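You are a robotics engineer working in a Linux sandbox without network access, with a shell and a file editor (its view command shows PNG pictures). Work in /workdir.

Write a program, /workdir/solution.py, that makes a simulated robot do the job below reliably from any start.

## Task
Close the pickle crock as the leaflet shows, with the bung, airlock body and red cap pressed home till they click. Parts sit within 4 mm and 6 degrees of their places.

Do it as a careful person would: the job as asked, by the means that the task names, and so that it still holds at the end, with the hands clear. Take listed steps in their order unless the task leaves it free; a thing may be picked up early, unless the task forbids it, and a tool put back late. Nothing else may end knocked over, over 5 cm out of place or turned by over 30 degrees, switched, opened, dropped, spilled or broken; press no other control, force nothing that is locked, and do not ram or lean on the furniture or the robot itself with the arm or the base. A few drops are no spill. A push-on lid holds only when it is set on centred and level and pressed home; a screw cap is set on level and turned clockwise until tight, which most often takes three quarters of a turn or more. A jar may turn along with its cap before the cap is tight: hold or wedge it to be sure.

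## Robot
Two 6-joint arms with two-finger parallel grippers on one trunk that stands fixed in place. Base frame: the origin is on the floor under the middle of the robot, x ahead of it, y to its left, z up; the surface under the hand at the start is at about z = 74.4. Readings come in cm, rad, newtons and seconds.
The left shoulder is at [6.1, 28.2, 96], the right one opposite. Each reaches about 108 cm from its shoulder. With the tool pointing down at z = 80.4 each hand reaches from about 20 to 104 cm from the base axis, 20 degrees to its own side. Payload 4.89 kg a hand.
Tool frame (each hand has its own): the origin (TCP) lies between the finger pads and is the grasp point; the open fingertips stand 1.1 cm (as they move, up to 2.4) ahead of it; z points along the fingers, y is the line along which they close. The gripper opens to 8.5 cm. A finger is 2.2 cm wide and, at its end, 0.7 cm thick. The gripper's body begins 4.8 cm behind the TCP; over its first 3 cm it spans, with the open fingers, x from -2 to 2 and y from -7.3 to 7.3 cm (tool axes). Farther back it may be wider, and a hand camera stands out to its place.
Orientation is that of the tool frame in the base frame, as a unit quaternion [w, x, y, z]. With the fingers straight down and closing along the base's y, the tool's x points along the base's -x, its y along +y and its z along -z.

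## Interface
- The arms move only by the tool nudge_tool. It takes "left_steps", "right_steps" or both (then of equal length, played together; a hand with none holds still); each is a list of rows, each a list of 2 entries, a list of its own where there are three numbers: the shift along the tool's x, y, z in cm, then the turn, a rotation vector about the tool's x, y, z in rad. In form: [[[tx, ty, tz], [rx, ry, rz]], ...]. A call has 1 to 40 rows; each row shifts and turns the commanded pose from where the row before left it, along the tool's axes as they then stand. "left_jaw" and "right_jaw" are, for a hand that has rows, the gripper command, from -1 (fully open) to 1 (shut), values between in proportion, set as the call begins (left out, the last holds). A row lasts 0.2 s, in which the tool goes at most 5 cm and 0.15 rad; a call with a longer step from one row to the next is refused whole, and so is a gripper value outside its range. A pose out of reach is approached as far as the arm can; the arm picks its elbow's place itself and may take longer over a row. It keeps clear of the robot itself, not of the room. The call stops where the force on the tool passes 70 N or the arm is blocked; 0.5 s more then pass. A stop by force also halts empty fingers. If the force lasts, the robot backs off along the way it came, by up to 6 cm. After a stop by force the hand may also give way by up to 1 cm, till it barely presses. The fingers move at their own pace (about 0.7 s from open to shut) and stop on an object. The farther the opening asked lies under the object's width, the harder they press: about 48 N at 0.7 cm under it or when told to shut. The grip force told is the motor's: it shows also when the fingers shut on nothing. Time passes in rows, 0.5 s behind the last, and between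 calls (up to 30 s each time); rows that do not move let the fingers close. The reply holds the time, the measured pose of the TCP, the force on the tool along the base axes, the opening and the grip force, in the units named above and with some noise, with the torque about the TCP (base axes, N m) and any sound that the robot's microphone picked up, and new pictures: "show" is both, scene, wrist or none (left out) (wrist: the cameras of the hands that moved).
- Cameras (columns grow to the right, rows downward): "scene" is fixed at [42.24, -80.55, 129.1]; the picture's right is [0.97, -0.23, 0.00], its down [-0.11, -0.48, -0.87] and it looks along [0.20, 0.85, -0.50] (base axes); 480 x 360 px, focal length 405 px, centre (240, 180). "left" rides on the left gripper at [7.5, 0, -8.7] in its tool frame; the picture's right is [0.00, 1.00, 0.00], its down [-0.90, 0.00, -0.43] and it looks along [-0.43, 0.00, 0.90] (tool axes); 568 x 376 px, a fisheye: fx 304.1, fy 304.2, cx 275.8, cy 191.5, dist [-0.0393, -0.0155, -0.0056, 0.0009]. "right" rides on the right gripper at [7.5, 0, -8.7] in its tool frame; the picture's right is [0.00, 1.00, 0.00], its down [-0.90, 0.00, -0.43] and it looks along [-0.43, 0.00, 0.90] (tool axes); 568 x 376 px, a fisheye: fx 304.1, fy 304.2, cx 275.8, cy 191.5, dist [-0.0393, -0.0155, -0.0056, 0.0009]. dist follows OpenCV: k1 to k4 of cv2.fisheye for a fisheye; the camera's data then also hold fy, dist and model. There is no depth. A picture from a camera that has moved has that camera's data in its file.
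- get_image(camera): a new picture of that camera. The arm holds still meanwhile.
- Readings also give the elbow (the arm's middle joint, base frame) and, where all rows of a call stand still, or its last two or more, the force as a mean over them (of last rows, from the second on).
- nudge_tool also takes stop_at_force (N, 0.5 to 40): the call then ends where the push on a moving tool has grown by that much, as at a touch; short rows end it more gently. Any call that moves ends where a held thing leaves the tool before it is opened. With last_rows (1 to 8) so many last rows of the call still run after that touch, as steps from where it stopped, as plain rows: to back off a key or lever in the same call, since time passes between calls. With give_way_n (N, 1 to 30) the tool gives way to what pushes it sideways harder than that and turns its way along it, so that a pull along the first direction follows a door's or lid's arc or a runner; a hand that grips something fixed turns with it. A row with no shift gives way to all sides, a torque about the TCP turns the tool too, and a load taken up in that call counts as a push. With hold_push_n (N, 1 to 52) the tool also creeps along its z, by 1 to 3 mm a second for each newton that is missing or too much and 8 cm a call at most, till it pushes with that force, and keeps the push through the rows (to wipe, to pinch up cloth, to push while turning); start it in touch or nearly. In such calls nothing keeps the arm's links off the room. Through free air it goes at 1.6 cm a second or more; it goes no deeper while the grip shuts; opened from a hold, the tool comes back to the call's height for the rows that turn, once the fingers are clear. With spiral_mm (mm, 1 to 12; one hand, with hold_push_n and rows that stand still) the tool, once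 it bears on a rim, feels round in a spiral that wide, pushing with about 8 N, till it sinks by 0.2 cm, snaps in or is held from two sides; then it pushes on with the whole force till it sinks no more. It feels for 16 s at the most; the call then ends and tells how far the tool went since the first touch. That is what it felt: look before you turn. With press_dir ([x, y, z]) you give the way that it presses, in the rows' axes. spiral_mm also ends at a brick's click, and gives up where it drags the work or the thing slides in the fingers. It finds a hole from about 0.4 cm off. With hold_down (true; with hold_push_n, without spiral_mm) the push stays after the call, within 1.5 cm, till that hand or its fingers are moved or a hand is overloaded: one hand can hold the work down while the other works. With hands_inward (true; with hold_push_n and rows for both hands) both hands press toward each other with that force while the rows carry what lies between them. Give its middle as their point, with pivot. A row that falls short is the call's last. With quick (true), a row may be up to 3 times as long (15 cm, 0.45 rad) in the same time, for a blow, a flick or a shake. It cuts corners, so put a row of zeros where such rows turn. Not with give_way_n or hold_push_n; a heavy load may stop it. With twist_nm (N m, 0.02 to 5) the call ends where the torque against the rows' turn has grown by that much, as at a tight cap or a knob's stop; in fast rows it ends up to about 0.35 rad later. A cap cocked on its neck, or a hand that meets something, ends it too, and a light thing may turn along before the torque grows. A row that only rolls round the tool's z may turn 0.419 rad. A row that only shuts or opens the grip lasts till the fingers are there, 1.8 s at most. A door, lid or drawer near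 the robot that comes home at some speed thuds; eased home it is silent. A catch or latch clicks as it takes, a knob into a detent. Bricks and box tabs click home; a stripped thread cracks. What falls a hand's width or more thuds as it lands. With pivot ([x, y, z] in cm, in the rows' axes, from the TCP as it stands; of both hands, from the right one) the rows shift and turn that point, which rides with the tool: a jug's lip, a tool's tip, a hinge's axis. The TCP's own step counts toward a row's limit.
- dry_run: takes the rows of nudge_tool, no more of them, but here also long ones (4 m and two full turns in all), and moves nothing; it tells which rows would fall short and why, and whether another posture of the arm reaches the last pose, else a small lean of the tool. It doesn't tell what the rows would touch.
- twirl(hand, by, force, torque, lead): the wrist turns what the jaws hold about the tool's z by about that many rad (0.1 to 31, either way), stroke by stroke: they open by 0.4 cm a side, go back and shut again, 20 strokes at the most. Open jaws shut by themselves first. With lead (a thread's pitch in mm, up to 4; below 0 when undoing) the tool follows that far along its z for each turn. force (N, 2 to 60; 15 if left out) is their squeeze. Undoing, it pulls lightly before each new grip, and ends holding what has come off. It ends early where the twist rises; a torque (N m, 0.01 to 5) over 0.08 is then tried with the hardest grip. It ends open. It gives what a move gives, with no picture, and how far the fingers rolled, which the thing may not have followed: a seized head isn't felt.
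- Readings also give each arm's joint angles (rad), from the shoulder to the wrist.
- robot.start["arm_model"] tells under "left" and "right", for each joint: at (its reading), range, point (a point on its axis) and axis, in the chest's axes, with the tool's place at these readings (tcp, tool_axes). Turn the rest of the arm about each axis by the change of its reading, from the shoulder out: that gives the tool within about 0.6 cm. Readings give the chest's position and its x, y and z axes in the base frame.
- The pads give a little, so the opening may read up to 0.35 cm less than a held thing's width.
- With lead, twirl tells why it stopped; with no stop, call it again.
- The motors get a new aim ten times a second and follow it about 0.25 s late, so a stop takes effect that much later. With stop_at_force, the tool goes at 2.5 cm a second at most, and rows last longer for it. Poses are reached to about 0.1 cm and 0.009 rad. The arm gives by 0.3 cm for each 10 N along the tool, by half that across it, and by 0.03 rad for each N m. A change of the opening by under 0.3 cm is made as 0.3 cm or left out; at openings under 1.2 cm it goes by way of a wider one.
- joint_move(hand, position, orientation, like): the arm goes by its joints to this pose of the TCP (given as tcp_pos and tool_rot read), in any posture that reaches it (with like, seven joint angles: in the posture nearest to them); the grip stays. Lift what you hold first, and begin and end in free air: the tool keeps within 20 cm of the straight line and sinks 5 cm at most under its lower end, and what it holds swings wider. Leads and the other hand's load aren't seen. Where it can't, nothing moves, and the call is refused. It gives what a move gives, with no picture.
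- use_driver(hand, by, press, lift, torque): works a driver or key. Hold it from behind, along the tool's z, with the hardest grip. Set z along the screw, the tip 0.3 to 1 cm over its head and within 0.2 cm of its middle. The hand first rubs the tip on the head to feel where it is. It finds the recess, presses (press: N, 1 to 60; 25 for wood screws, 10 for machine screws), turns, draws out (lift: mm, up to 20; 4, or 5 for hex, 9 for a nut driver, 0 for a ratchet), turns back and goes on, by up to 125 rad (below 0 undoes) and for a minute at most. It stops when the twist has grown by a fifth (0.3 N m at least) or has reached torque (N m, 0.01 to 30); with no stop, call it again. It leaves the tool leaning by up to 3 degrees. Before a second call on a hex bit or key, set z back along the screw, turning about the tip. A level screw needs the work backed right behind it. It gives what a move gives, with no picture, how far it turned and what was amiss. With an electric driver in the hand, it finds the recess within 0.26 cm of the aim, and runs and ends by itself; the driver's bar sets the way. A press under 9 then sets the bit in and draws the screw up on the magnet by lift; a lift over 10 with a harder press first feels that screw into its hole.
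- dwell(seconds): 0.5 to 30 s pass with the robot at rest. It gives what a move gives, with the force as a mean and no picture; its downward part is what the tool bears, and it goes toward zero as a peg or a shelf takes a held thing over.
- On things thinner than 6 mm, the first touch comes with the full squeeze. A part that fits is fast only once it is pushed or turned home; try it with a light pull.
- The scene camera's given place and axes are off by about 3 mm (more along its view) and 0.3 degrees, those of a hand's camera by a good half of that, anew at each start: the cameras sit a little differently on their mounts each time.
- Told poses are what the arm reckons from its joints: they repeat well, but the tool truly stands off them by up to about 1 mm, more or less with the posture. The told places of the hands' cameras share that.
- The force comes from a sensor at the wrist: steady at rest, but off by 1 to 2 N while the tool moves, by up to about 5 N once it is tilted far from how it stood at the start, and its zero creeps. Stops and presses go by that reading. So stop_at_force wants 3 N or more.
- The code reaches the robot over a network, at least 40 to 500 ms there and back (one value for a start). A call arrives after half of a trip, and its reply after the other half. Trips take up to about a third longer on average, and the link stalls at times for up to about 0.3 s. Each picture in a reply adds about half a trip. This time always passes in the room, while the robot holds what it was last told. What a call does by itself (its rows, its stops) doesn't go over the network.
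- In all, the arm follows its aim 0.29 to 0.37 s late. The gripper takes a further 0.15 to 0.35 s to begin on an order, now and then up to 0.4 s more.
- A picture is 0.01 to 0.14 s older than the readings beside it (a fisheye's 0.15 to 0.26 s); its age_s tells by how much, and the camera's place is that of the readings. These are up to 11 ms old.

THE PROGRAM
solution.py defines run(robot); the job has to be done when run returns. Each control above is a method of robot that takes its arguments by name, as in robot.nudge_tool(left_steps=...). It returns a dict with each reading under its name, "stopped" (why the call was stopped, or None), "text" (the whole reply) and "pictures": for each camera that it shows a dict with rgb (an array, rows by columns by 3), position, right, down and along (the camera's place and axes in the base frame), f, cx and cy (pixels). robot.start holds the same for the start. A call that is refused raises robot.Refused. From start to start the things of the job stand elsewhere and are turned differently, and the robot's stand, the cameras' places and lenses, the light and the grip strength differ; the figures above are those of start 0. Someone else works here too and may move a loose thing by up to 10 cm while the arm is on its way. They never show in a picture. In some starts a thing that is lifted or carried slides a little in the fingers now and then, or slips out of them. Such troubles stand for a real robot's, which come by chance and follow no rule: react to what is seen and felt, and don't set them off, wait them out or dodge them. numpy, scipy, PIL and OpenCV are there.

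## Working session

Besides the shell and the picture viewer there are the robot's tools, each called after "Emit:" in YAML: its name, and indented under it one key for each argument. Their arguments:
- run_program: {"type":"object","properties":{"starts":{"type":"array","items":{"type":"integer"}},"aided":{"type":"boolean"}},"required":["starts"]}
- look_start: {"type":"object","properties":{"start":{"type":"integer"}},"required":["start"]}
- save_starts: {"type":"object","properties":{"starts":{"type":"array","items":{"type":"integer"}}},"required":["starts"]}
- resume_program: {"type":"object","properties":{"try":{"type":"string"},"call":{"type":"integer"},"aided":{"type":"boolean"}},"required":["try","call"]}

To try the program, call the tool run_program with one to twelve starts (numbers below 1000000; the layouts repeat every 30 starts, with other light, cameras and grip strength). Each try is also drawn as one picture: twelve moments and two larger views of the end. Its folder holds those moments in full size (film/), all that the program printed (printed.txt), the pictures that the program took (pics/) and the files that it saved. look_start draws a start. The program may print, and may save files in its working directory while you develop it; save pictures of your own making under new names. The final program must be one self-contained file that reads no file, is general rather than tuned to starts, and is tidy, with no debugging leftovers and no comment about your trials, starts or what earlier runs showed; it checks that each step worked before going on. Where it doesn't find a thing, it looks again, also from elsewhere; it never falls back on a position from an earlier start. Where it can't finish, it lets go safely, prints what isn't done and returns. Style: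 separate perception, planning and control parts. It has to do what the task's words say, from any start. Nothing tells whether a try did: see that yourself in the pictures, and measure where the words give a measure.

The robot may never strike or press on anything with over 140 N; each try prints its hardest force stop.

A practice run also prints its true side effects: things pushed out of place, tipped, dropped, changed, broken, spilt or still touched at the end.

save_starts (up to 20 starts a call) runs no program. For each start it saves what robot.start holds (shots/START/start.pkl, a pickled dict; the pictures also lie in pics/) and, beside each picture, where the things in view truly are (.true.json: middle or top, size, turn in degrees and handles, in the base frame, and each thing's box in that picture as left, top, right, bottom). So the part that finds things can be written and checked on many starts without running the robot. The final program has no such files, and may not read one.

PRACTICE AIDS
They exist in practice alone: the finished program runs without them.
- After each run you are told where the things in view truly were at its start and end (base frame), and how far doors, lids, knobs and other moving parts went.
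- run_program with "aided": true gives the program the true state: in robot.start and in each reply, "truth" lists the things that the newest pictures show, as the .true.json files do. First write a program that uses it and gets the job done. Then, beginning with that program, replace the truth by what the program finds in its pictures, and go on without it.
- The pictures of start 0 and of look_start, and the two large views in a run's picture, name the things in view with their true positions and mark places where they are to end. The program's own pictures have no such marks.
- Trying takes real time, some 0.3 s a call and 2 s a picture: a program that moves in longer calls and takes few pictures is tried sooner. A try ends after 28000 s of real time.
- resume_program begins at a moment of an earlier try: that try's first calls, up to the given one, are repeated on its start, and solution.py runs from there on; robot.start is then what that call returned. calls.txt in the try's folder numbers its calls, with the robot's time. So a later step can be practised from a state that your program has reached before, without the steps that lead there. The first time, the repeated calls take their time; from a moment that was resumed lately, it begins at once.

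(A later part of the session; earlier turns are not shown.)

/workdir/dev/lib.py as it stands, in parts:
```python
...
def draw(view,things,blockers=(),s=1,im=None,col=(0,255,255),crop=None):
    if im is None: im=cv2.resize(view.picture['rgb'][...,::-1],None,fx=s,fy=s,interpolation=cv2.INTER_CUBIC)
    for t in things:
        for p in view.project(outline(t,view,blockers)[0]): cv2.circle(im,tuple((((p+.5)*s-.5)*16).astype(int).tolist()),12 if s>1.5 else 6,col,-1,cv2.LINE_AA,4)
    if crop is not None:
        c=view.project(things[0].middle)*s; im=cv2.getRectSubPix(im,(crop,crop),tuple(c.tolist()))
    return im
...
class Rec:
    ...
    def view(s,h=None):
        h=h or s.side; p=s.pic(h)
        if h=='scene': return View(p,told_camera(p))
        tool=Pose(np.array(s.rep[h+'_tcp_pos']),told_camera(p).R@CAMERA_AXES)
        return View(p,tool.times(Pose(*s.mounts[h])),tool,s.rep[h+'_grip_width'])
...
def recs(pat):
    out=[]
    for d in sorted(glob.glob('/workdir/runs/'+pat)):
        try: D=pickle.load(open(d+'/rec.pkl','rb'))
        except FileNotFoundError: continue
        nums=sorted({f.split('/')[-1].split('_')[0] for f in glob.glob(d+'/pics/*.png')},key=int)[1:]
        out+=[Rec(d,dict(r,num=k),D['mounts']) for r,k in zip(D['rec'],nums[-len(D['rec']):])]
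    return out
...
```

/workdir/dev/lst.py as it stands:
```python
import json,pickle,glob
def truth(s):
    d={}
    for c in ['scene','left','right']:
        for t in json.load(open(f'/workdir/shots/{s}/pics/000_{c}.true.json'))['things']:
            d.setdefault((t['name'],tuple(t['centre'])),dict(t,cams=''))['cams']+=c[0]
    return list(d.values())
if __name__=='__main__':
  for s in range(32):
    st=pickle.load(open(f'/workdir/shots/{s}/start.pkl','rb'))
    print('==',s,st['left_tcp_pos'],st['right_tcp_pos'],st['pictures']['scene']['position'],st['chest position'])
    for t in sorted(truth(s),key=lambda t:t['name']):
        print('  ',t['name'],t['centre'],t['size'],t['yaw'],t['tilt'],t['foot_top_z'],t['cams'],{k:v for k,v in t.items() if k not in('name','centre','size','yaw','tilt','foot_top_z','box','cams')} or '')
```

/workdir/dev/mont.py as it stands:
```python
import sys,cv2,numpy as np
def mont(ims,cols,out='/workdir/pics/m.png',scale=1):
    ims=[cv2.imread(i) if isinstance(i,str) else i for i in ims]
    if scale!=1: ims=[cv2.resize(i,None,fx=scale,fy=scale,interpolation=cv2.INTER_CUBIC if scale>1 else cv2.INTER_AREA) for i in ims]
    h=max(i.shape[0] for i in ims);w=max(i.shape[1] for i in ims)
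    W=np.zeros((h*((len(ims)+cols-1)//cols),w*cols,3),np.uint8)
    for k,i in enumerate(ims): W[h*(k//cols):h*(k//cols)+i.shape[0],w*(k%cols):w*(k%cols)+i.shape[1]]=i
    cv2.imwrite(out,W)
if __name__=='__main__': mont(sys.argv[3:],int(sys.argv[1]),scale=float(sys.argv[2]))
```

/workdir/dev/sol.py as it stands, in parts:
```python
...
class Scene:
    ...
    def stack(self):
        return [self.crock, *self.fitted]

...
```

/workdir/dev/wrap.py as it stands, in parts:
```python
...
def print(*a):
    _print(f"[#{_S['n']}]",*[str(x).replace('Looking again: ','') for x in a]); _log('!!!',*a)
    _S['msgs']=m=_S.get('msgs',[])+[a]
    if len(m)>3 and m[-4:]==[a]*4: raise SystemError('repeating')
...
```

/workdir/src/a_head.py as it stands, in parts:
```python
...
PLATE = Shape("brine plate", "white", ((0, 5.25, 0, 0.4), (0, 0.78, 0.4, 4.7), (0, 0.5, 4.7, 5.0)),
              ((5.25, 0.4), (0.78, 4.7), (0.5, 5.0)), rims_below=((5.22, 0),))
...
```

```bash
cd /workdir && cat src/f_job.py
```

```text
# ======================================================================================
# The job: the leaflet's steps in their order, each checked and retried
# ======================================================================================

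MOST_TRIES = 14
MOST_SEARCHES = 4
LONG_SLIDE = 0.4


class Job:
    """One hand works at a time while the other stays parked."""

    def __init__(self, robot):
        self.robot = robot
        self.hands = {side: Hand(robot, side) for side in SIDES}
        self.hand = self.hands["left"]
        self.planner = Planner(robot.start)
        self.scene = None
        self.steps = list(STEPS)
        self.left_on_crock = False
        self.empty_places = []

    # ---- getting about

    def travel(self, goal, opening=None):
        """Go to a pose: directly, or else by way of the parking place."""
        hand = self.hand
        for stops in ([goal], [parking(hand.side), goal]):
            legs = [self.planner.route(hand.side, start, stop, opening or hand.opening, hand.held)
                    for start, stop in zip([hand.aim, *stops], stops)]
            if all(legs):
                return hand.follow(list(chain(*legs)), opening)
        raise Mishap(f"the {hand.side} hand has no clear way")

    def park(self):
        self.travel(parking(self.hand.side))

    def change_hand(self, side):
        if side != self.hand.side:
            self.park()
            self.hand = self.hands[side]

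    # ---- looking

    def survey(self, replies=()):
        """Look over the whole worktop with both hands, which start and end high up."""
        hands, replies = list(self.hands.values()), list(replies)
        for goals in zip(*(survey_stations(side) for side in SIDES)):
            replies.append(move_together(self.robot, hands, goals, show="wrist"))
        move_together(self.robot, hands, [parking(side) for side in SIDES])
        for hand in hands:
            hand.mount = hand.mount or find_mount([reply["pictures"][hand.side] for reply in replies])
        views = [hand.view(reply) for hand in hands for reply in replies]
        scene = read_scene(views, [step.shape for step in self.steps], self.scene)
        if scene is None:
            raise Mishap("the crock is not to be seen")
        self.scene = self.planner.scene = scene
        return views

    def search(self, shape, views):
        """Look for a missing part in the places that the views do not show well; at last, go by its colour alone."""
        scene, tried = self.scene, []
        chart = scene.chart(views)
        for _ in range(MOST_SEARCHES):
            tried.append(chart.blind_spot(scene.things(), scene.crock.middle, tried))
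            close_by = self.look_at(tried[-1], 28, 1)
            chart = scene.chart(chart.views + close_by)
            part = chart.find(shape, scene.things())
            if part and find_near(part, close_by, 0.6, chart.blockers):
                return part
        places = chart.candidates(shape, scene.things(scene.loose + scene.fixed(HOLDER)), 1)
        return upright(shape, places[0][0], scene.table) if places else None

    def find_on_table(self, shape):
        """Survey anew, and search on if a part shows nowhere, or only where a close look has just shown none."""
        views = self.survey()
        for part in self.scene.loose_parts(shape):
            if any(norm(part.middle - place) < 3 for place in self.empty_places):
                self.scene.update(part, None)
        if not self.scene.loose_parts(shape):
            self.empty_places = []
            self.scene.loose += filter(None, [self.search(shape, views)])

    def look(self):
        """A view from the working hand; on the side it notes whether the crock has been moved."""
        views = self.hand.look()
        self.scene.follow_crock(views, [self.hand.load] if self.hand.held else [])
        return views[0]

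    def look_at(self, point, distance, count):
        """Views of a point from several sides."""
        views = []
        for _ in range(count):
            for side, pose in self.planner.viewpoints(point, distance, self.hand.side, views)[:5]:
                if self.planner.route(side, parking(side), pose, FULL_OPENING):
                    self.change_hand(side)
                    self.travel(pose, FULL_OPENING)
                    views.append(self.look())
                    break
        return views

    def inspect(self, part):
        """Look at a loose part closely, to tell how it lies."""
        views = self.look_at(part.middle, 19, 2)
        found = views and find_closely(part, views, self.scene)
        if not found:
            self.empty_places.append(part.middle)
            raise Mishap(f"the {part.shape.name} is no longer where it was seen")
        return self.scene.update(part, found)

    def next_part(self, step):
        """The loose part for a step: one that lies on the crock, or else the nearest."""
        parts = self.scene.loose_parts(step.shape)
        if not parts:
            raise Mishap(f"the {step.name} is not to be seen")
        return min(parts, key=lambda part: (not self.scene.on_crock(part), norm(part.middle - self.hand.pose.p)))

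    # ---- handling

    def pick(self, part, transfer):
        self.change_hand(transfer.side)
        hand = self.hand
        self.travel(transfer.hover, transfer.opening)
        found = find_near(part, [self.look()], 1.2, self.scene.stack)
        if found is None:
            raise Mishap(f"the {part.shape.name} is no longer where it was seen")
        self.scene.update(part, found)
        grasp = carried_along(transfer.grasp, part, found)
        arrival = transfer.arrival(grasp)
        hand.move(arrival.shifted(UP * (HOVER - 1.5)))
        try:
            if hand.lower(arrival) and hand.pose.p[2] > arrival.p[2] + 0.4:
                raise Mishap(f"the fingers met something on their way to the {part.shape.name}")
            if transfer.by_rim:
                hand.take_by_rim(found, grasp)
            else:
                hand.take(found, transfer.makeshift)
            self.scene.update(found, None)
            self.left_on_crock = self.scene.on_crock(found)
        finally:
            hand.rise(HOVER)

    def set_down(self, step, spot):
        """Set the held part on the table."""
        hand = self.hand
        pose = self.planner.stopover_pose(hand.side, step, hand.held, spot, hand.pose)
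        if pose is None:
            raise Mishap(f"there is no room to set the {step.name} down")
        self.travel(pose.shifted(UP * HOVER))
        self.check_hold(self.look())
        pose = tool_for(hand.held, spot, yaw_of(pose))
        hand.move(pose.shifted(UP * (HOVER - 1.5)))
        self.put_down(pose if spot.bottom > self.scene.table + 0.3 else pose.shifted(UP * -0.6))

    def shift_to(self, spot, opening):
        """Set a part in a makeshift hold on the table, just as the spot shows it."""
        pose = spot.pose.times(self.hand.held.pose.inverse())
        self.travel(pose.shifted(UP * HOVER / 2))
        self.put_down(pose.shifted(UP * -0.6), max(GRASP_PLAY, opening - self.hand.width))

    def put_down(self, lowest, gap=GRASP_PLAY):
        """Lower the held part until it rests, let go of it and draw back."""
        self.hand.lower(lowest)
        self.scene.loose.append(self.hand.let_go(gap).resting(self.scene.table))
        self.left_on_crock = False
        self.hand.rise(HOVER)

    def check_hold(self, view):
        """Note how the held part sits in the fingers now; a long slide has to show against a second background too."""
        hand, here = self.hand, self.hand.aim
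        expected = in_base(hand.held, view.tool)
        part = find_in_hand(expected, [view])
        if norm(part.middle - expected.middle) > LONG_SLIDE:
            hand.move(here.shifted(UP * 2.5))
            part = find_in_hand(expected, [view, replace(view, picture=self.look().picture)])
            hand.move(here)
        hand.held = in_tool(part, view.tool)
        return part

    def line_up(self, step):
        """Carry the held part over its seat and look at both; gives the tool pose that takes it home."""
        hand = self.hand
        for _ in range(4):
            costs = self.planner.seating_costs(hand.side, step, hand.held)
            if not np.isfinite(costs.min()):
                break
            yaw = YAWS[costs.argmin()]
            expected = tool_for(hand.held, seat_of(step, self.scene), yaw)
            self.travel(sighting(step, expected))
            view = self.look()
            held = [self.check_hold(view)]
            self.scene.follow_crock([view], held)
            seen = self.scene.refit([view], held, step.guide)
            seated = tool_for(hand.held, seat_of(step, self.scene), yaw)
            if seen and norm(seated.p - expected.p) < 1.0:
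                return seated
        raise Mishap(f"the {step.name} could not be lined up with its seat")

    def caught(self, step):
        """Whether the held part is still outside its seat, and not just because the fingertips bear on the rim."""
        hand = self.hand
        foot = hand.load.pose.p[2]
        if step.release > step.home:
            foot = min(foot, hand.pose.p[2] - fingertip(hand.opening) - GRIPS[step.shape].low)
        return foot > self.scene.table + step.entered

    def set_in(self, step):
        """Lower the held part into its seat; if it catches on an edge, feel for the way in or look again.

        The cap is not felt in at once: that would drag the airlock aside, and its skirt guides it under a push.
        """
        hand = self.hand
        for earlier_tries in range(3):
            seated = self.line_up(step)
            over, lowest = seated.shifted(UP * (step.clear - step.home)), seated.shifted(UP * -0.6)
            hand.move(over.shifted(UP * 1.7))
            hand.lower(over.shifted(UP * 0.6))
            hand.forget_aim()
            bears = hand.lower(lowest)
            if self.caught(step) and step.shape is CAP:
                hand.push(PRESS_FORCES[0])
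            if self.caught(step) and (earlier_tries or step.shape in (BUNG, BODY)):
                hand.push(8.0, spiral_mm=4)
                bears = hand.lower(Pose(at_height(hand.pose.p, lowest.p[2]), lowest.R))
            if (bears or hand.clicked) and not self.caught(step):
                return seated
            hand.rise(over.p[2] + 2 - hand.pose.p[2])
        raise Mishap(f"the {step.name} does not go in")

    def fit(self, step):
        """Set the held part in, press it home if it is a push fit, let go; gives a view of the result."""
        hand = self.hand
        self.left_on_crock = True
        seated = self.set_in(step)
        if step.snaps:
            hand.press_home()
            off_axis = at_height(hand.load.middle - self.scene.crock.middle, 0)
            if norm(off_axis) > 0.2:
                hand.ease_aside(-0.8 * off_axis)
        hand.let_go(0.5 if step.shape is WEIGHT else 0.9)
        above = sighting(step, seated).shifted(UP * 1.5)
        hand.rise(above.p[2] - hand.pose.p[2])
        hand.follow([above], FULL_OPENING)
        return self.look()

    def press_from_above(self, step):
        """Press on top of a part that stands in its seat, with the fingertips."""
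        opening = 2.4 if step.shape is BODY else 1.3
        choice = self.planner.pressing(seat_of(step, self.scene), opening, self.hand.side)
        if choice is None:
            raise Mishap(f"neither hand can press on the {step.name}")
        self.change_hand(choice[0])
        self.travel(choice[1].shifted(UP * 3), opening)
        if self.hand.lower(choice[1].shifted(UP * -0.7)):
            self.hand.press_home()
            self.hand.ease_aside(np.zeros(3), opening + 1.0)
        self.hand.rise(3.0)

    def check_seat(self, step, views):
        """Whether the step's part is home. If it lies on the crock in some other way, it is noted as loose."""
        scene = self.scene
        scene.refit(views, [seat_of(step, scene)])
        seat = seat_of(step, scene)
        part = seat if self.clicked else find_on_crock(seat, views, scene.table + step.clear, scene.stack)
        if part is None:
            return False
        if step.snaps and not self.clicked and sits_in(part, seat):
            self.press_from_above(step)
        home = self.clicked if step.snaps else sits_in(part, seat)
        if home:
            scene.fitted.append(scene.measured(seat, views) or seat)
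        else:
            scene.loose.append(part)
        return home

    # ---- the course of the job

    @property
    def clicked(self):
        return self.steps[0].snaps and any(hand.clicked for hand in self.hands.values())

    def set_aside(self, step):
        """Free the hand: set its part on a free place, or failing that on whatever lies under it."""
        hand = self.hand
        spot = self.planner.spare_spot(hand.side, hand.load, hand.held)
        try:
            if spot:
                self.set_down(step, spot)
        finally:
            if hand.held:
                self.put_down(hand.aim.shifted(hand.load.resting(self.scene.table - 0.6).middle - hand.load.middle))

    def find_again(self, step):
        """After a mishap, learn anew where things are; tells whether the step's part is home already."""
        scene = self.scene
        if self.hand.held:
            self.set_aside(step)
        on_table = [part for part in scene.loose if not scene.on_crock(part)]
        if self.left_on_crock:
            scene.loose = list(on_table)
            views = self.look_at(seat_of(step, scene).middle, 24, 2)
            if self.check_seat(step, views):
                return True
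            astray = views and find_astray(step.shape, views, scene)
            if astray:
                scene.loose = on_table + [astray]
            if len(scene.loose) > len(on_table):
                return False
        self.park()
        self.find_on_table(step.shape)
        return False

    def attempt(self, step, untouched):
        """Take the step's part once; tells whether it is home afterwards."""
        part = self.next_part(step)
        if not (untouched and part.lean < 0.1 or self.scene.on_crock(part)):
            part = self.inspect(part)
        transfer = self.planner.transfer(part, step, self.hand.side)
        if transfer is None:
            raise Mishap(f"neither hand can take the {step.name} where it lies")
        self.pick(part, transfer)
        if transfer.makeshift:
            self.shift_to(transfer.stopover, RIM_RELEASE if transfer.by_rim else transfer.opening)
        elif transfer.stopover:
            self.set_down(step, transfer.stopover)
        elif not self.check_seat(step, [self.fit(step)]):
            raise Mishap(f"the {step.name} does not sit right")
        return transfer.stopover is None

    def do(self, step):
        """Carry out a step, with new tries after mishaps; tells whether it is done."""
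        self.left_on_crock = unsure = False
        self.empty_places = []
        for hand in self.hands.values():
            hand.clicked = False
        for earlier_tries in range(MOST_TRIES):
            try:
                if self.scene is None:
                    self.survey([self.robot.start])
                elif unsure and self.find_again(step):
                    return True
                if self.attempt(step, untouched=earlier_tries == 0):
                    return True
                unsure = False
            except Mishap as mishap:
                print(f"Looking again: {mishap}.")
                unsure = True
        return False

    def run(self):
        while self.steps and self.do(self.steps[0]):
            self.steps.pop(0)
        try:
            if self.hand.held:
                self.set_aside(self.steps[0])
            if self.scene:
                self.park()
        except Mishap as mishap:
            print(f"Not cleared away: {mishap}.")
        if self.steps:
            print("Not done: " + ", ".join(step.name for step in self.steps) + ".")
        else:
            print("The crock is closed.")


def run(robot):
    Job(robot).run()
```

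Emit:
run_program:
  starts: [840009,840001,840004,840012,840017,840022]

```text
start 840009: the program ran to its end; ended at 51 s after 19 calls; force stops 0; side effects: none; picture: runs/037_start840009/film.png
truly, at the start (base frame, cm): pickle crock middle [71.6, 3.4, 81.0], turned 176.0 degrees; brine plate middle [49.8, 11.9, 76.2], turned 47.0 degrees; crock weight middle [49.9, 34.2, 74.6], turned 5.0 degrees; crock weight middle [77.9, 42.5, 74.6], turned 109.0 degrees; crock gasket middle [80.6, 20.8, 74.2], turned -86.0 degrees; crock lid middle [84.6, -14.5, 75.2], turned -88.0 degrees; airlock float middle [62.9, -25.7, 75.3], turned 79.0 degrees; rubber bung middle [83.8, 6.4, 75.0], turned 156.0 degrees; airlock body middle [54.4, -29.2, 75.5], turned 52.0 degrees; airlock cap middle [54.4, -0.4, 74.4], turned -46.0 degrees; airlock holder middle [72.5, -26.4, 74.9], turned -90.0 degrees
truly, at the end (base frame, cm): pickle crock middle [71.6, 3.4, 81.0], turned 176.0 degrees; brine plate middle [71.5, 3.5, 83.7], turned 32.0 degrees; crock weight middle [49.9, 34.2, 74.6], turned 5.0 degrees; crock weight middle [77.9, 42.5, 74.6], turned 109.0 degrees; crock gasket middle [80.6, 20.8, 74.2], turned -86.0 degrees; crock lid middle [84.6, -14.5, 75.2], turned -88.0 degrees; airlock float middle [62.9, -25.7, 75.3], turned 79.0 degrees; rubber bung middle [83.8, 6.4, 75.0], turned 156.0 degrees; airlock body middle [54.4, -29.2, 75.5], turned 52.0 degrees; airlock cap middle [54.4, -0.4, 74.4], turned -46.0 degrees
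[#13] INJECT plate drop
[#14] the brine plate slipped out of the fingers.
[#19] The crock is closed.

start 840001: the program ran to its end; ended at 201 s after 77 calls; force stops 0; side effects: none; picture: runs/037_start840001/film.png
truly, at the start (base frame, cm): pickle crock middle [82.8, 29.0, 80.9], turned -90.0 degrees; brine plate middle [59.7, 16.4, 76.1], turned 105.0 degrees; crock weight middle [66.3, 63.6, 74.4], turned 137.0 degrees; crock weight middle [48.3, 38.7, 74.4], turned -89.0 degrees; crock gasket middle [74.1, 48.8, 74.0], turned -75.0 degrees; crock lid middle [94.6, 12.2, 75.0], turned -70.0 degrees; airlock float middle [80.4, 5.4, 75.2], turned 178.0 degrees; rubber bung middle [95.1, 39.8, 74.8], turned -57.0 degrees; airlock body middle [72.4, 11.3, 75.3], turned -127.0 degrees; airlock cap middle [68.3, -11.1, 74.3], turned -180.0 degrees
truly, at the end (base frame, cm): pickle crock middle [82.8, 29.0, 80.9], turned -90.0 degrees; brine plate middle [82.9, 29.0, 83.6], turned -153.0 degrees; crock weight middle [66.3, 63.6, 74.4], turned 137.0 degrees; crock weight middle [48.3, 38.7, 74.4], turned -89.0 degrees; crock gasket middle [74.1, 48.8, 74.0], turned -75.0 degrees; crock lid middle [94.6, 12.2, 75.0], turned -70.0 degrees; airlock float middle [80.4, 5.4, 75.2], turned 178.0 degrees; rubber bung middle [95.1, 39.8, 74.8], turned -57.0 degrees; airlock body middle [72.4, 11.3, 75.3], turned -126.0 degrees; airlock cap middle [68.3, -11.1, 74.3], turned -180.0 degrees
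[#12] the brine plate slipped out of the fingers.
[#34] INJECT plate drop
[#35] the brine plate slipped out of the fingers.
[#77] The crock is closed.

start 840004: the program ran to its end; ended at 145 s after 52 calls; force stops 0; side effects: none; picture: runs/037_start840004/film.png
truly, at the start (base frame, cm): pickle crock middle [66.9, -12.3, 81.7], turned -99.0 degrees; brine plate middle [58.9, 7.4, 76.9], turned 16.0 degrees; crock weight middle [89.8, 15.1, 75.2], turned 67.0 degrees; crock weight middle [67.0, 19.7, 75.2], turned 14.0 degrees; crock gasket middle [88.4, 1.4, 74.8], turned -101.0 degrees; crock lid middle [81.9, -46.3, 75.8], turned -5.0 degrees; airlock float middle [52.2, -12.5, 76.0], turned -23.0 degrees; rubber bung middle [55.0, -40.0, 75.6], turned 24.0 degrees; airlock body middle [77.4, -25.4, 76.2], turned 179.0 degrees; airlock cap middle [57.9, -25.9, 75.1], turned -18.0 degrees; airlock holder middle [68.0, -45.0, 75.6], turned -99.0 degrees
truly, at the end (base frame, cm): pickle crock middle [66.7, -12.3, 81.7], turned -100.0 degrees; brine plate middle [66.8, -12.2, 84.4], turned -96.0 degrees; crock weight middle [89.8, 15.1, 75.2], turned 67.0 degrees; crock weight middle [67.0, 19.7, 75.2], turned 14.0 degrees; crock gasket middle [88.4, 1.4, 74.8], turned -101.0 degrees; crock lid middle [81.9, -46.3, 75.8], turned -5.0 degrees; airlock float middle [52.2, -12.5, 76.0], turned -23.0 degrees; rubber bung middle [55.0, -40.0, 75.6], turned 24.0 degrees; airlock body middle [77.4, -25.4, 76.2], turned 179.0 degrees; airlock cap middle [57.9, -25.9, 75.1], turned -18.0 degrees
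[#13] INJECT plate drop
[#14] the brine plate slipped out of the fingers.
[#52] The crock is closed.

start 840012: the program ran to its end; ended at 1296 s after 310 calls; force stops 0; side effects: none; picture: runs/037_start840012/film.png
truly, at the start (base frame, cm): pickle crock middle [83.5, -18.2, 81.8], turned 78.0 degrees; brine plate middle [51.9, 11.3, 77.0], turned 36.0 degrees; crock weight middle [78.4, 18.7, 75.3], turned 166.0 degrees; crock weight middle [94.9, 13.8, 75.3], turned -125.0 degrees; crock gasket middle [78.9, 1.8, 74.9], turned -81.0 degrees; crock lid middle [81.5, -35.1, 75.9], turned -106.0 degrees; airlock float middle [70.5, -22.5, 76.1], turned -68.0 degrees; rubber bung middle [56.2, -25.8, 75.7], turned -177.0 degrees; airlock body middle [70.3, -12.2, 76.2], turned -45.0 degrees; airlock cap middle [44.2, -37.1, 75.2], turned 156.0 degrees; airlock holder middle [66.7, -44.3, 75.7], turned -105.0 degrees
truly, at the end (base frame, cm): pickle crock middle [83.5, -18.2, 81.8], turned 78.0 degrees; brine plate middle [80.8, -19.1, 87.2], turned -70.0 degrees; crock weight middle [78.4, 18.7, 75.3], turned 166.0 degrees; crock weight middle [94.9, 13.8, 75.3], turned -125.0 degrees; crock gasket middle [78.9, 1.8, 74.9], turned -81.0 degrees; crock lid middle [81.5, -35.1, 75.9], turned -106.0 degrees; airlock float middle [70.5, -22.5, 76.1], turned -68.0 degrees; rubber bung middle [56.2, -25.8, 75.7], turned -177.0 degrees; airlock body middle [70.3, -12.2, 76.2], turned -45.0 degrees; airlock cap middle [44.2, -37.1, 75.2], turned 156.0 degrees
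[#14] INJECT plate drop
[#15] the brine plate slipped out of the fingers.
[#37] neither hand can take the brine plate where it lies.
[#59] neither hand can take the brine plate where it lies.
[#83] the brine plate is no longer where it was seen.
[#105] the brine plate is no longer where it was seen.
[#127] neither hand can take the brine plate where it lies.
[#152] the brine plate is no longer where it was seen.
[#175] neither hand can take the brine plate where it lies.
[#197] neither hand can take the brine plate where it lies.
[#219] neither hand can take the brine plate where it lies.
[#243] the brine plate is no longer where it was seen.
[#265] neither hand can take the brine plate where it lies.
[#287] neither hand can take the brine plate where it lies.
[#309] neither hand can take the brine plate where it lies.
[#310] Not done: brine plate.

start 840017: the program ran to its end; ended at 151 s after 54 calls; force stops 0; side effects: none; picture: runs/037_start840017/film.png
truly, at the start (base frame, cm): pickle crock middle [63.4, -0.7, 82.2], turned 170.0 degrees; brine plate middle [54.2, 21.6, 77.4], turned 56.0 degrees; crock weight middle [83.7, 18.4, 75.7], turned 14.0 degrees; crock weight middle [82.5, 30.0, 75.7], turned 54.0 degrees; crock gasket middle [79.7, -1.6, 75.3], turned 84.0 degrees; crock lid middle [70.1, -23.7, 76.3], turned -95.0 degrees; airlock float middle [62.6, -11.9, 76.5], turned 98.0 degrees; rubber bung middle [45.8, -24.4, 76.1], turned -16.0 degrees; airlock body middle [84.6, -16.5, 76.7], turned -24.0 degrees; airlock cap middle [80.6, -34.3, 75.6], turned -164.0 degrees; airlock holder middle [64.4, -41.1, 76.1], turned -98.0 degrees
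truly, at the end (base frame, cm): pickle crock middle [63.4, -0.7, 82.2], turned 170.0 degrees; brine plate middle [63.5, -0.8, 84.9], turned -53.0 degrees; crock weight middle [83.7, 18.4, 75.7], turned 14.0 degrees; crock weight middle [82.5, 30.0, 75.7], turned 54.0 degrees; crock gasket middle [79.7, -1.6, 75.3], turned 84.0 degrees; crock lid middle [70.1, -23.7, 76.3], turned -95.0 degrees; airlock float middle [62.6, -11.9, 76.5], turned 98.0 degrees; rubber bung middle [45.8, -24.4, 76.1], turned -16.0 degrees; airlock body middle [84.6, -16.5, 76.7], turned -24.0 degrees; airlock cap middle [80.6, -34.3, 75.6], turned -164.0 degrees; airlock holder middle [64.4, -41.1, 76.1], turned -98.0 degrees
[#13] INJECT plate drop
[#14] the brine plate slipped out of the fingers.
[#54] The crock is closed.

start 840022: the program ran to its end; ended at 136 s after 51 calls; force stops 0; side effects: none; picture: runs/037_start840022/film.png
truly, at the start (base frame, cm): pickle crock middle [64.1, 12.1, 80.4], turned -99.0 degrees; brine plate middle [52.5, 28.2, 75.6], turned 100.0 degrees; crock weight middle [84.2, 52.6, 73.9], turned -25.0 degrees; crock weight middle [71.6, 49.9, 73.9], turned 75.0 degrees; crock gasket middle [82.9, 35.4, 73.5], turned 1.0 degrees; crock lid middle [91.4, 13.1, 74.5], turned -64.0 degrees; airlock float middle [70.0, 27.4, 74.7], turned -107.0 degrees; rubber bung middle [96.2, -2.0, 74.3], turned -2.0 degrees; airlock body middle [79.1, 3.6, 74.9], turned -172.0 degrees; airlock cap middle [55.1, -7.0, 73.8], turned -18.0 degrees
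truly, at the end (base frame, cm): pickle crock middle [64.1, 12.1, 80.4], turned -99.0 degrees; brine plate middle [64.1, 12.1, 83.1], turned 158.0 degrees; crock weight middle [84.2, 52.6, 73.9], turned -25.0 degrees; crock weight middle [71.6, 49.9, 73.9], turned 75.0 degrees; crock gasket middle [82.9, 35.4, 73.5], turned 1.0 degrees; crock lid middle [91.4, 13.1, 74.5], turned -64.0 degrees; airlock float middle [70.0, 27.4, 74.7], turned -107.0 degrees; rubber bung middle [96.2, -2.0, 74.3], turned -2.0 degrees; airlock body middle [79.1, 3.6, 74.9], turned -172.0 degrees; airlock cap middle [55.1, -7.0, 73.8], turned -18.0 degrees
[#13] INJECT plate drop
[#14] the brine plate slipped out of the fingers.
[#51] The crock is closed.
```

View /workdir/runs/037_start840012/film.png

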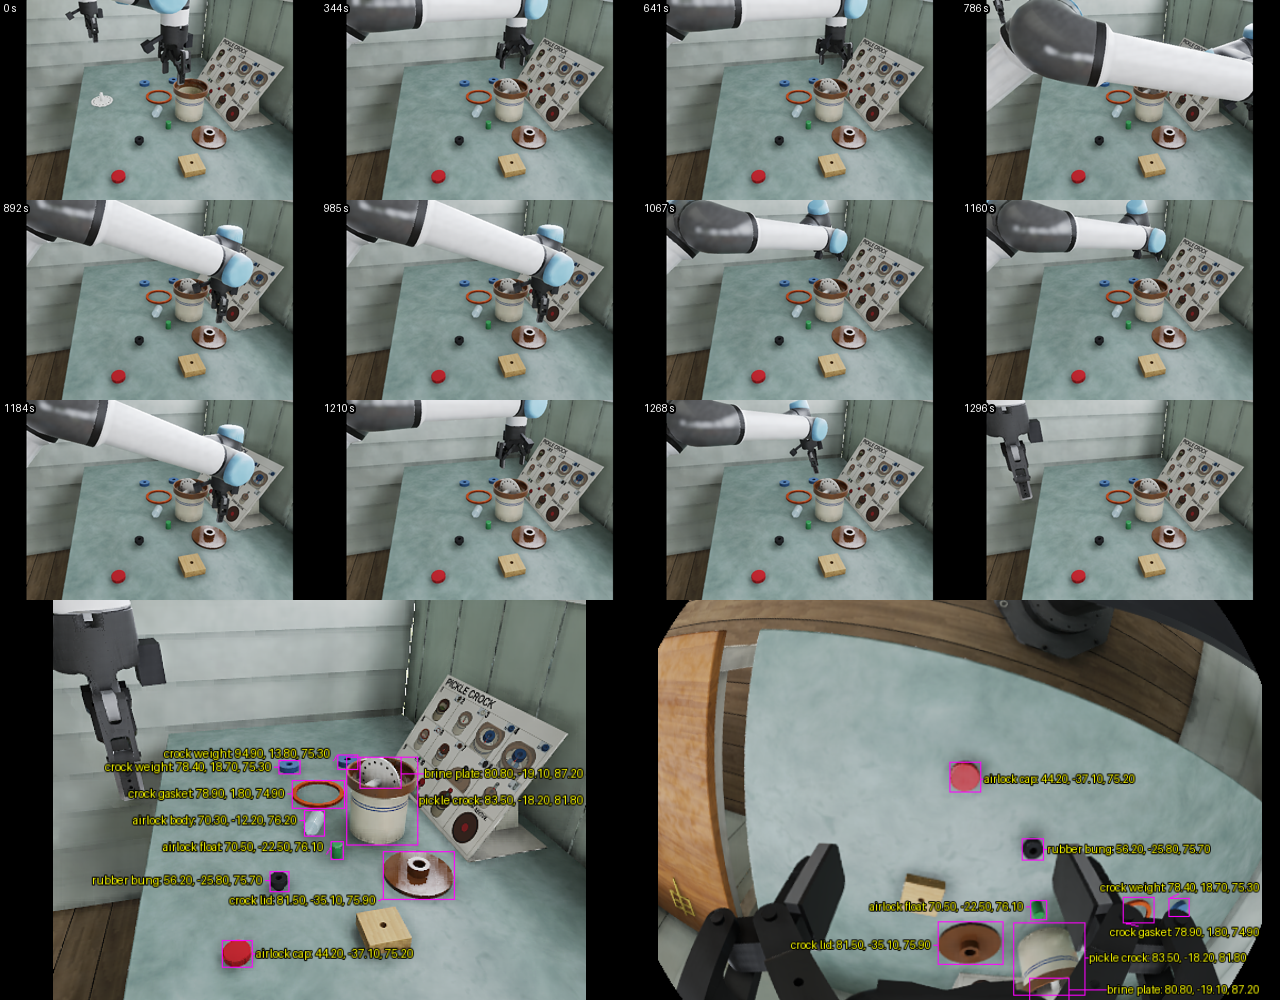

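```bash
cd /workdir && cat dev/lg.sh; cat dev/lib.py; ls runs/037_start840012 runs/037_start840012/pics | head -40; dev/lg.sh runs/037_start840012 12 60 220
```

```text
#!/bin/bash
# lg.sh run from to
awk -v a=$2 -v b=$3 '/^#/{n=substr($1,2)+0} n>=a&&n<=b' /workdir/runs/$1/log.txt | sed -e 's/>nudge//; s/attempt>//; s/fit>set_in>//; s/ t[0-9.]* / /; s/line_up>//; s/travel>follow/go/; s/look>look/look/; s/stopped in row \([0-9]*\) ([a-z]* hand): the force on the tool changed.*/TOUCH\1/; s/truetilt/tt/; s/find_//; s/  */ /g' | cut -c1-${4:-150}
import glob,pickle,sys,json,time,types
import numpy as np
src=''.join(open(f).read() for f in sorted(glob.glob('/workdir/src/*.py')))
open('/workdir/dev/sol.py','w').write(src)
from sol import *
import sol
from mont import mont
np.set_printoptions(suppress=True,precision=3,linewidth=170)
def q2R(q): return Rotation.from_quat([q[1],q[2],q[3],q[0]]).as_matrix()
TOLD={'left':np.array([7.409,.028,-8.643]),'right':np.array([7.659,.072,-8.795])}
NAMES={'pickle crock':CROCK,'brine plate':PLATE,'crock weight':WEIGHT,'crock gasket':GASKET,'crock lid':LID,'airlock float':FLOAT,'rubber bung':BUNG,'airlock body':BODY,'airlock cap':CAP,'airlock holder':HOLDER}
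def mkview(pic,h,mount,w=8.5):
    tool=told_camera(pic).times(Pose(TOLD[h],CAMERA_AXES.T).inverse())
    return View(pic,tool.times(mount),tool,w)
def tthing(t):
    sh=NAMES[t['name']]; R=turn(UP*np.radians(t['yaw']))@turn(X*np.radians(-t['tilt'])) if t['tilt']>20 else np.eye(3)
    return Thing(sh,Pose(np.array(t['centre'])-R[:,2]*sh.height/2,R))
def tablez(T): return np.mean([t['centre'][2]-t['size'][2]/2 for t in T if t['tilt']==0 and t['name'] in NAMES and t['foot_top_z'][0]<76])
def draw(view,things,blockers=(),s=1,im=None,col=(0,255,255),crop=None):
    if im is None: im=cv2.resize(view.picture['rgb'][...,::-1],None,fx=s,fy=s,interpolation=cv2.INTER_CUBIC)
    for t in things:
        for p in view.project(outline(t,view,blockers)[0]): cv2.circle(im,tuple((((p+.5)*s-.5)*16).astype(int).tolist()),12 if s>1.5 else 6,col,-1,cv2.LINE_AA,4)
    if crop is not None:
        c=view.project(things[0].middle)*s; im=cv2.getRectSubPix(im,(crop,crop),tuple(c.tolist()))
    return im
def survey(d):
    v=pickle.load(open(d+'/views.pkl','rb')); V=[]
    for h in SIDES:
        m=find_mount([r['pictures'][h] for r in v]); V+=[mkview(r['pictures'][h],h,m) for r in v]
    T={(t['name'],round(t['centre'][0]/3),round(t['centre'][1]/3)):t for r in v for t in r['truth']}
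    return V,list(T.values())
from lst import truth
def true_scene(s):
    T=truth(s); z=tablez(T)
    things=[tthing(t) for t in T if t['name'] in NAMES]
    fx=[t for t in things if t.shape is HOLDER]
    for t in T:
        if 'leaf' in t['name']:
            R=turn(UP*np.radians(t['yaw']+90)); fx.append(Thing(LEAFLET,Pose(at_height(np.array(t['centre'])-R[:,0]*9.65,z),R)))
    crock=[t for t in things if t.shape is CROCK][0]
    return Scene(crock,[],[t for t in things if t.shape not in (CROCK,HOLDER)],fx), pickle.load(open(f'/workdir/shots/{s}/start.pkl','rb'))
def yt(R):
    z=R[:,2]; y=R[:,1]; yaw=np.arctan2(-y[0],y[1]); Q=turn(-UP*yaw)@R@TOOL_DOWN
    return f'y{np.degrees(yaw):.0f} t{np.degrees(np.arctan2(Q[0,2],Q[2,2])):.0f}'
SH={s.name:s for s in (CROCK,PLATE,WEIGHT,GASKET,LID,BUNG,BODY,FLOAT,CAP,HOLDER,LEAFLET)}
def unraw(t): return t and Thing(SH[t[0]],Pose(t[1],t[2]))
class Rec:
    def __init__(s,d,r,mounts): s.__dict__.update(r); s.d=d; s.mounts=mounts; s.held=unraw(r['held']); s.stack=[unraw(t) for t in r['stack'] or []]; s.loose=[unraw(t) for t in r['loose'] or []]
    def pic(s,c):
        if 'rgb' in s.rep['pictures'][c]: return dict(s.rep['pictures'][c],rgb=cv2.imdecode(s.rep['pictures'][c]['rgb'],1))
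        return dict(s.rep['pictures'][c],rgb=np.ascontiguousarray(cv2.imread(f'{s.d}/pics/{s.num}_{c}.png')[...,::-1]))
    def view(s,h=None):
        h=h or s.side; p=s.pic(h)
        if h=='scene': return View(p,told_camera(p))
        tool=Pose(np.array(s.rep[h+'_tcp_pos']),told_camera(p).R@CAMERA_AXES)
        return View(p,tool.times(Pose(*s.mounts[h])),tool,s.rep[h+'_grip_width'])
    def true(s,shape,near=None):
        T=[t for t in s.rep.get('truth') or [] if NAMES.get(t['name']) is shape]
        if not T: return None
        return min(T,key=lambda t:0 if near is None else norm(np.array(t['centre'])-near))
def recs(pat):
    out=[]
    for d in sorted(glob.glob('/workdir/runs/'+pat)):
        try: D=pickle.load(open(d+'/rec.pkl','rb'))
        except FileNotFoundError: continue
        nums=sorted({f.split('/')[-1].split('_')[0] for f in glob.glob(d+'/pics/*.png')},key=int)[1:]
        out+=[Rec(d,dict(r,num=k),D['mounts']) for r,k in zip(D['rec'],nums[-len(D['rec']):])]
    return out
def label(im,t): cv2.putText(im,t,(3,14),0,.5,(0,0,255),1,cv2.LINE_AA); return im
SH[WORKTOP.name]=WORKTOP
def planner_of(r):
    s=int(r.d.split('start')[-1])%30
    P=Planner(pickle.load(open(f'/workdir/shots/{s}/start.pkl','rb')))
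    P.scene=Scene(r.stack[0],r.stack[1:],r.loose,[unraw(t) for t in r.fixtures]); return P
def loadview(d,n,mounts,w):
    h=n.split('_')[1]; p=json.load(open(f'/workdir/runs/{d}/pics/{n}.json')); p['rgb']=np.ascontiguousarray(cv2.imread(f'/workdir/runs/{d}/pics/{n}.png')[...,::-1])
    return mkview(p,h,Pose(*mounts[h]),w)
runs/037_start840012:
calls.txt
film
film.png
log.txt
pics
printed.txt
rec.pkl
solution.py

runs/037_start840012/pics:
000_left.json
000_left.png
000_right.json
000_right.png
000_scene.json
000_scene.png
001_left.json
001_left.png
001_right.json
001_right.png
002_left.json
002_left.png
002_right.json
002_right.png
004_left.json
004_left.png
004_right.json
004_right.png
005_left.json
005_left.png
005_right.json
005_right.png
012_right.json
012_right.png
012_scene.json
012_scene.png
020_right.json
020_right.png
020_scene.jsonawk: fatal: cannot open file `/workdir/runs/runs/037_start840012/log.txt' for reading: No such file or directory
```

```bash
cd /workdir && dev/lg.sh 037_start840012 12 45 220; cat > /tmp/p.py <<'E'
from lib import *
R=recs('037_start840012')
ims=[]
for r in R[:6]:
    print(r.num, r.side, [ (t.shape.name,t.middle,round(t.lean,2)) for t in r.loose if t.shape is PLATE])
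for r in R[2:4]:
    v=r.view(); ims.append(draw(v,[r.stack[0]],s=3,crop=700))
mont(ims,2)
E
dev/py; cat dev/mont.py
```

```text
#12 r pick>rise n6 [51.91, 11.33, 85.2] F [0.3, 0.8, -0.7] w 1.55 42.0 
#13 r go n16 [85.9, -17.5, 98.18] F [0.2, 0.8, -0.2] w 1.55 41.9 
#14 r look n2 [85.89, -17.49, 98.19] F [-0.2, 0.4, -0.1] w 1.55 41.9 
 in_hand brine plate@[ 85.83 -17.5 95.47] lean0 moved[ 0.04 -0.01 0.13] sc0.54
!!! INJECT plate drop
#15 r _c n1 [85.89, -17.48, 98.19] F [0.0, 0.9, 0.4] w 3.03 0.1 
!!! Looking again: the brine plate slipped out of the fingers.
#16 r again>look_at>go n4 [83.54, -18.03, 98.66] F [0.6, 0.4, -0.3] w 8.51 0.1 
#17 r again>look_at>look n2 [83.53, -18.03, 98.67] F [0.6, 0.5, 0.2] w 8.51 0.1 
#18 r again>look_at>go n14 [83.53, -18.01, 98.66] F [0.4, 0.5, -0.3] w 8.51 0.1 
#19 r again>look_at>look n2 [83.53, -18.01, 98.66] F [0.4, 0.7, 0.1] w 8.51 0.1 
 near crock@[ 83.5 -18.1 81.76] lean0 moved[-0.03 -0.07 -0.07] sc0.50
 on_crock None 
 astray None
#20 r again>park>go n17 [35.07, -39.06, 109.94] F [0.4, 0.8, 0.0] w 8.51 0.0 
#21 l again>find_on_table>survey>move_together n11 [71.96, 39.0, 108.03] F [0.2, 0.2, -0.3] w 8.51 0.1 
#22 l again>find_on_table>survey>move_together n8 [71.87, 13.99, 108.07] F [0.3, 0.5, 0.2] w 8.51 0.0 
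#23 l again>find_on_table>survey>move_together n9 [45.93, 13.99, 107.99] F [-0.1, 0.1, 0.3] w 8.51 0.0 
#24 l again>find_on_table>survey>move_together n8 [45.93, 38.96, 108.04] F [0.0, -0.2, -0.1] w 8.51 0.1 
#25 l again>find_on_table>survey>move_together n5 [34.98, 38.96, 109.99] F [0.1, -0.2, 0.2] w 8.51 0.2 
 read_scene table 74.46 crock[ 83.6 -18. ]; rktop[36.4 -3.2]; aflet[ 97.4 -16.4]; older[ 67.2 -44.4]
#26 r again>find_on_table>search>look_at>go n17 [87.49, -30.2, 98.06] F [0.9, 0.4, 0.6] w 8.51 0.1 
#27 r again>find_on_table>search>look_at>look n2 [87.48, -30.21, 98.04] F [0.4, 0.6, 0.6] w 8.51 0.0 
#28 r again>find_on_table>search>look_at>go n9 [93.33, -1.98, 94.63] F [1.8, 0.4, 1.0] w 8.51 0.1 
#29 r again>find_on_table>search>look_at>look n2 [93.35, -2.01, 94.56] F [1.4, 0.2, 0.9] w 8.51 0.0 
#30 r again>find_on_table>search>look_at>go n15 [94.35, -57.91, 91.15] F [0.3, 0.4, 0.9] w 8.51 0.0 
#31 r again>find_on_table>search>look_at>look n2 [94.34, -57.92, 91.15] F [0.6, 0.0, 1.0] w 8.51 0.0 
#32 r again>find_on_table>search>look_at>go n16 [85.88, -3.12, 91.21] F [0.0, -0.1, 0.5] w 8.51 0.1 
#33 r again>find_on_table>search>look_at>look n2 [85.88, -3.16, 91.18] F [0.4, 0.2, 0.2] w 8.51 0.0 
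#34 r inspect>look_at>go n12 [82.98, -36.03, 86.35] F [0.4, 0.4, 0.7] w 8.51 0.0 
#35 r inspect>look_at>look n2 [82.95, -36.01, 86.3] F [0.6, 0.7, 0.7] w 8.51 0.1 
#36 r inspect>look_at>go n14 [82.39, -33.88, 86.26] F [1.0, 0.4, 0.5] w 8.51 0.0 
#37 r inspect>look_at>look n2 [82.39, -33.88, 86.26] F [1.1, 0.5, 0.4] w 8.51 0.1 
 closely brine plate@[ 81.09 -35.78 77.22] lean150 sc0.35
!!! Looking again: neither hand can take the brine plate where it lies.
#38 r again>look_at>go n13 [83.51, -18.14, 98.57] F [0.0, 0.6, -0.3] w 8.51 0.0 
#39 r again>look_at>look n2 [83.51, -18.15, 98.57] F [0.2, 0.4, -0.1] w 8.51 0.1 
#40 r again>look_at>go n14 [83.5, -18.13, 98.57] F [0.2, 0.0, 0.2] w 8.51 0.0 
#41 r again>look_at>look n2 [83.5, -18.13, 98.58] F [0.1, 0.0, -0.1] w 8.51 0.0 
 near crock@[ 83.49 -18.14 81.77] lean0 moved[-0.07 -0.1 0.01] sc0.51
 on_crock None 
 astray None
#42 r again>park>go n17 [34.99, -39.1, 109.98] F [0.2, 0.7, 0.3] w 8.51 0.1 
#43 l again>find_on_table>survey>move_together n11 [71.95, 39.0, 108.04] F [-0.3, -0.3, 0.1] w 8.51 0.0 
#44 l again>find_on_table>survey>move_together n8 [71.94, 14.0, 108.05] F [-0.4, 0.6, 0.5] w 8.51 0.1 
#45 l again>find_on_table>survey>move_together n9 [45.98, 13.99, 108.05] F [-0.7, -0.1, 0.2] w 8.51 0.1 
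001 left []
002 left []
004 left []
005 left []
012 right [('brine plate', array([51.908, 11.314, 77.025]), 0.0)]
020 right []
import sys,cv2,numpy as np
def mont(ims,cols,out='/workdir/pics/m.png',scale=1):
    ims=[cv2.imread(i) if isinstance(i,str) else i for i in ims]
    if scale!=1: ims=[cv2.resize(i,None,fx=scale,fy=scale,interpolation=cv2.INTER_CUBIC if scale>1 else cv2.INTER_AREA) for i in ims]
    h=max(i.shape[0] for i in ims);w=max(i.shape[1] for i in ims)
    W=np.zeros((h*((len(ims)+cols-1)//cols),w*cols,3),np.uint8)
    for k,i in enumerate(ims): W[h*(k//cols):h*(k//cols)+i.shape[0],w*(k%cols):w*(k%cols)+i.shape[1]]=i
    cv2.imwrite(out,W)
if __name__=='__main__': mont(sys.argv[3:],int(sys.argv[1]),scale=float(sys.argv[2]))Traceback (most recent call last):
  File "/tmp/p.py", line 7, in <module>
    v=r.view(); ims.append(draw(v,[r.stack[0]],s=3,crop=700))
                                   ~~~~~~~^^^
IndexError: list index out of range
```

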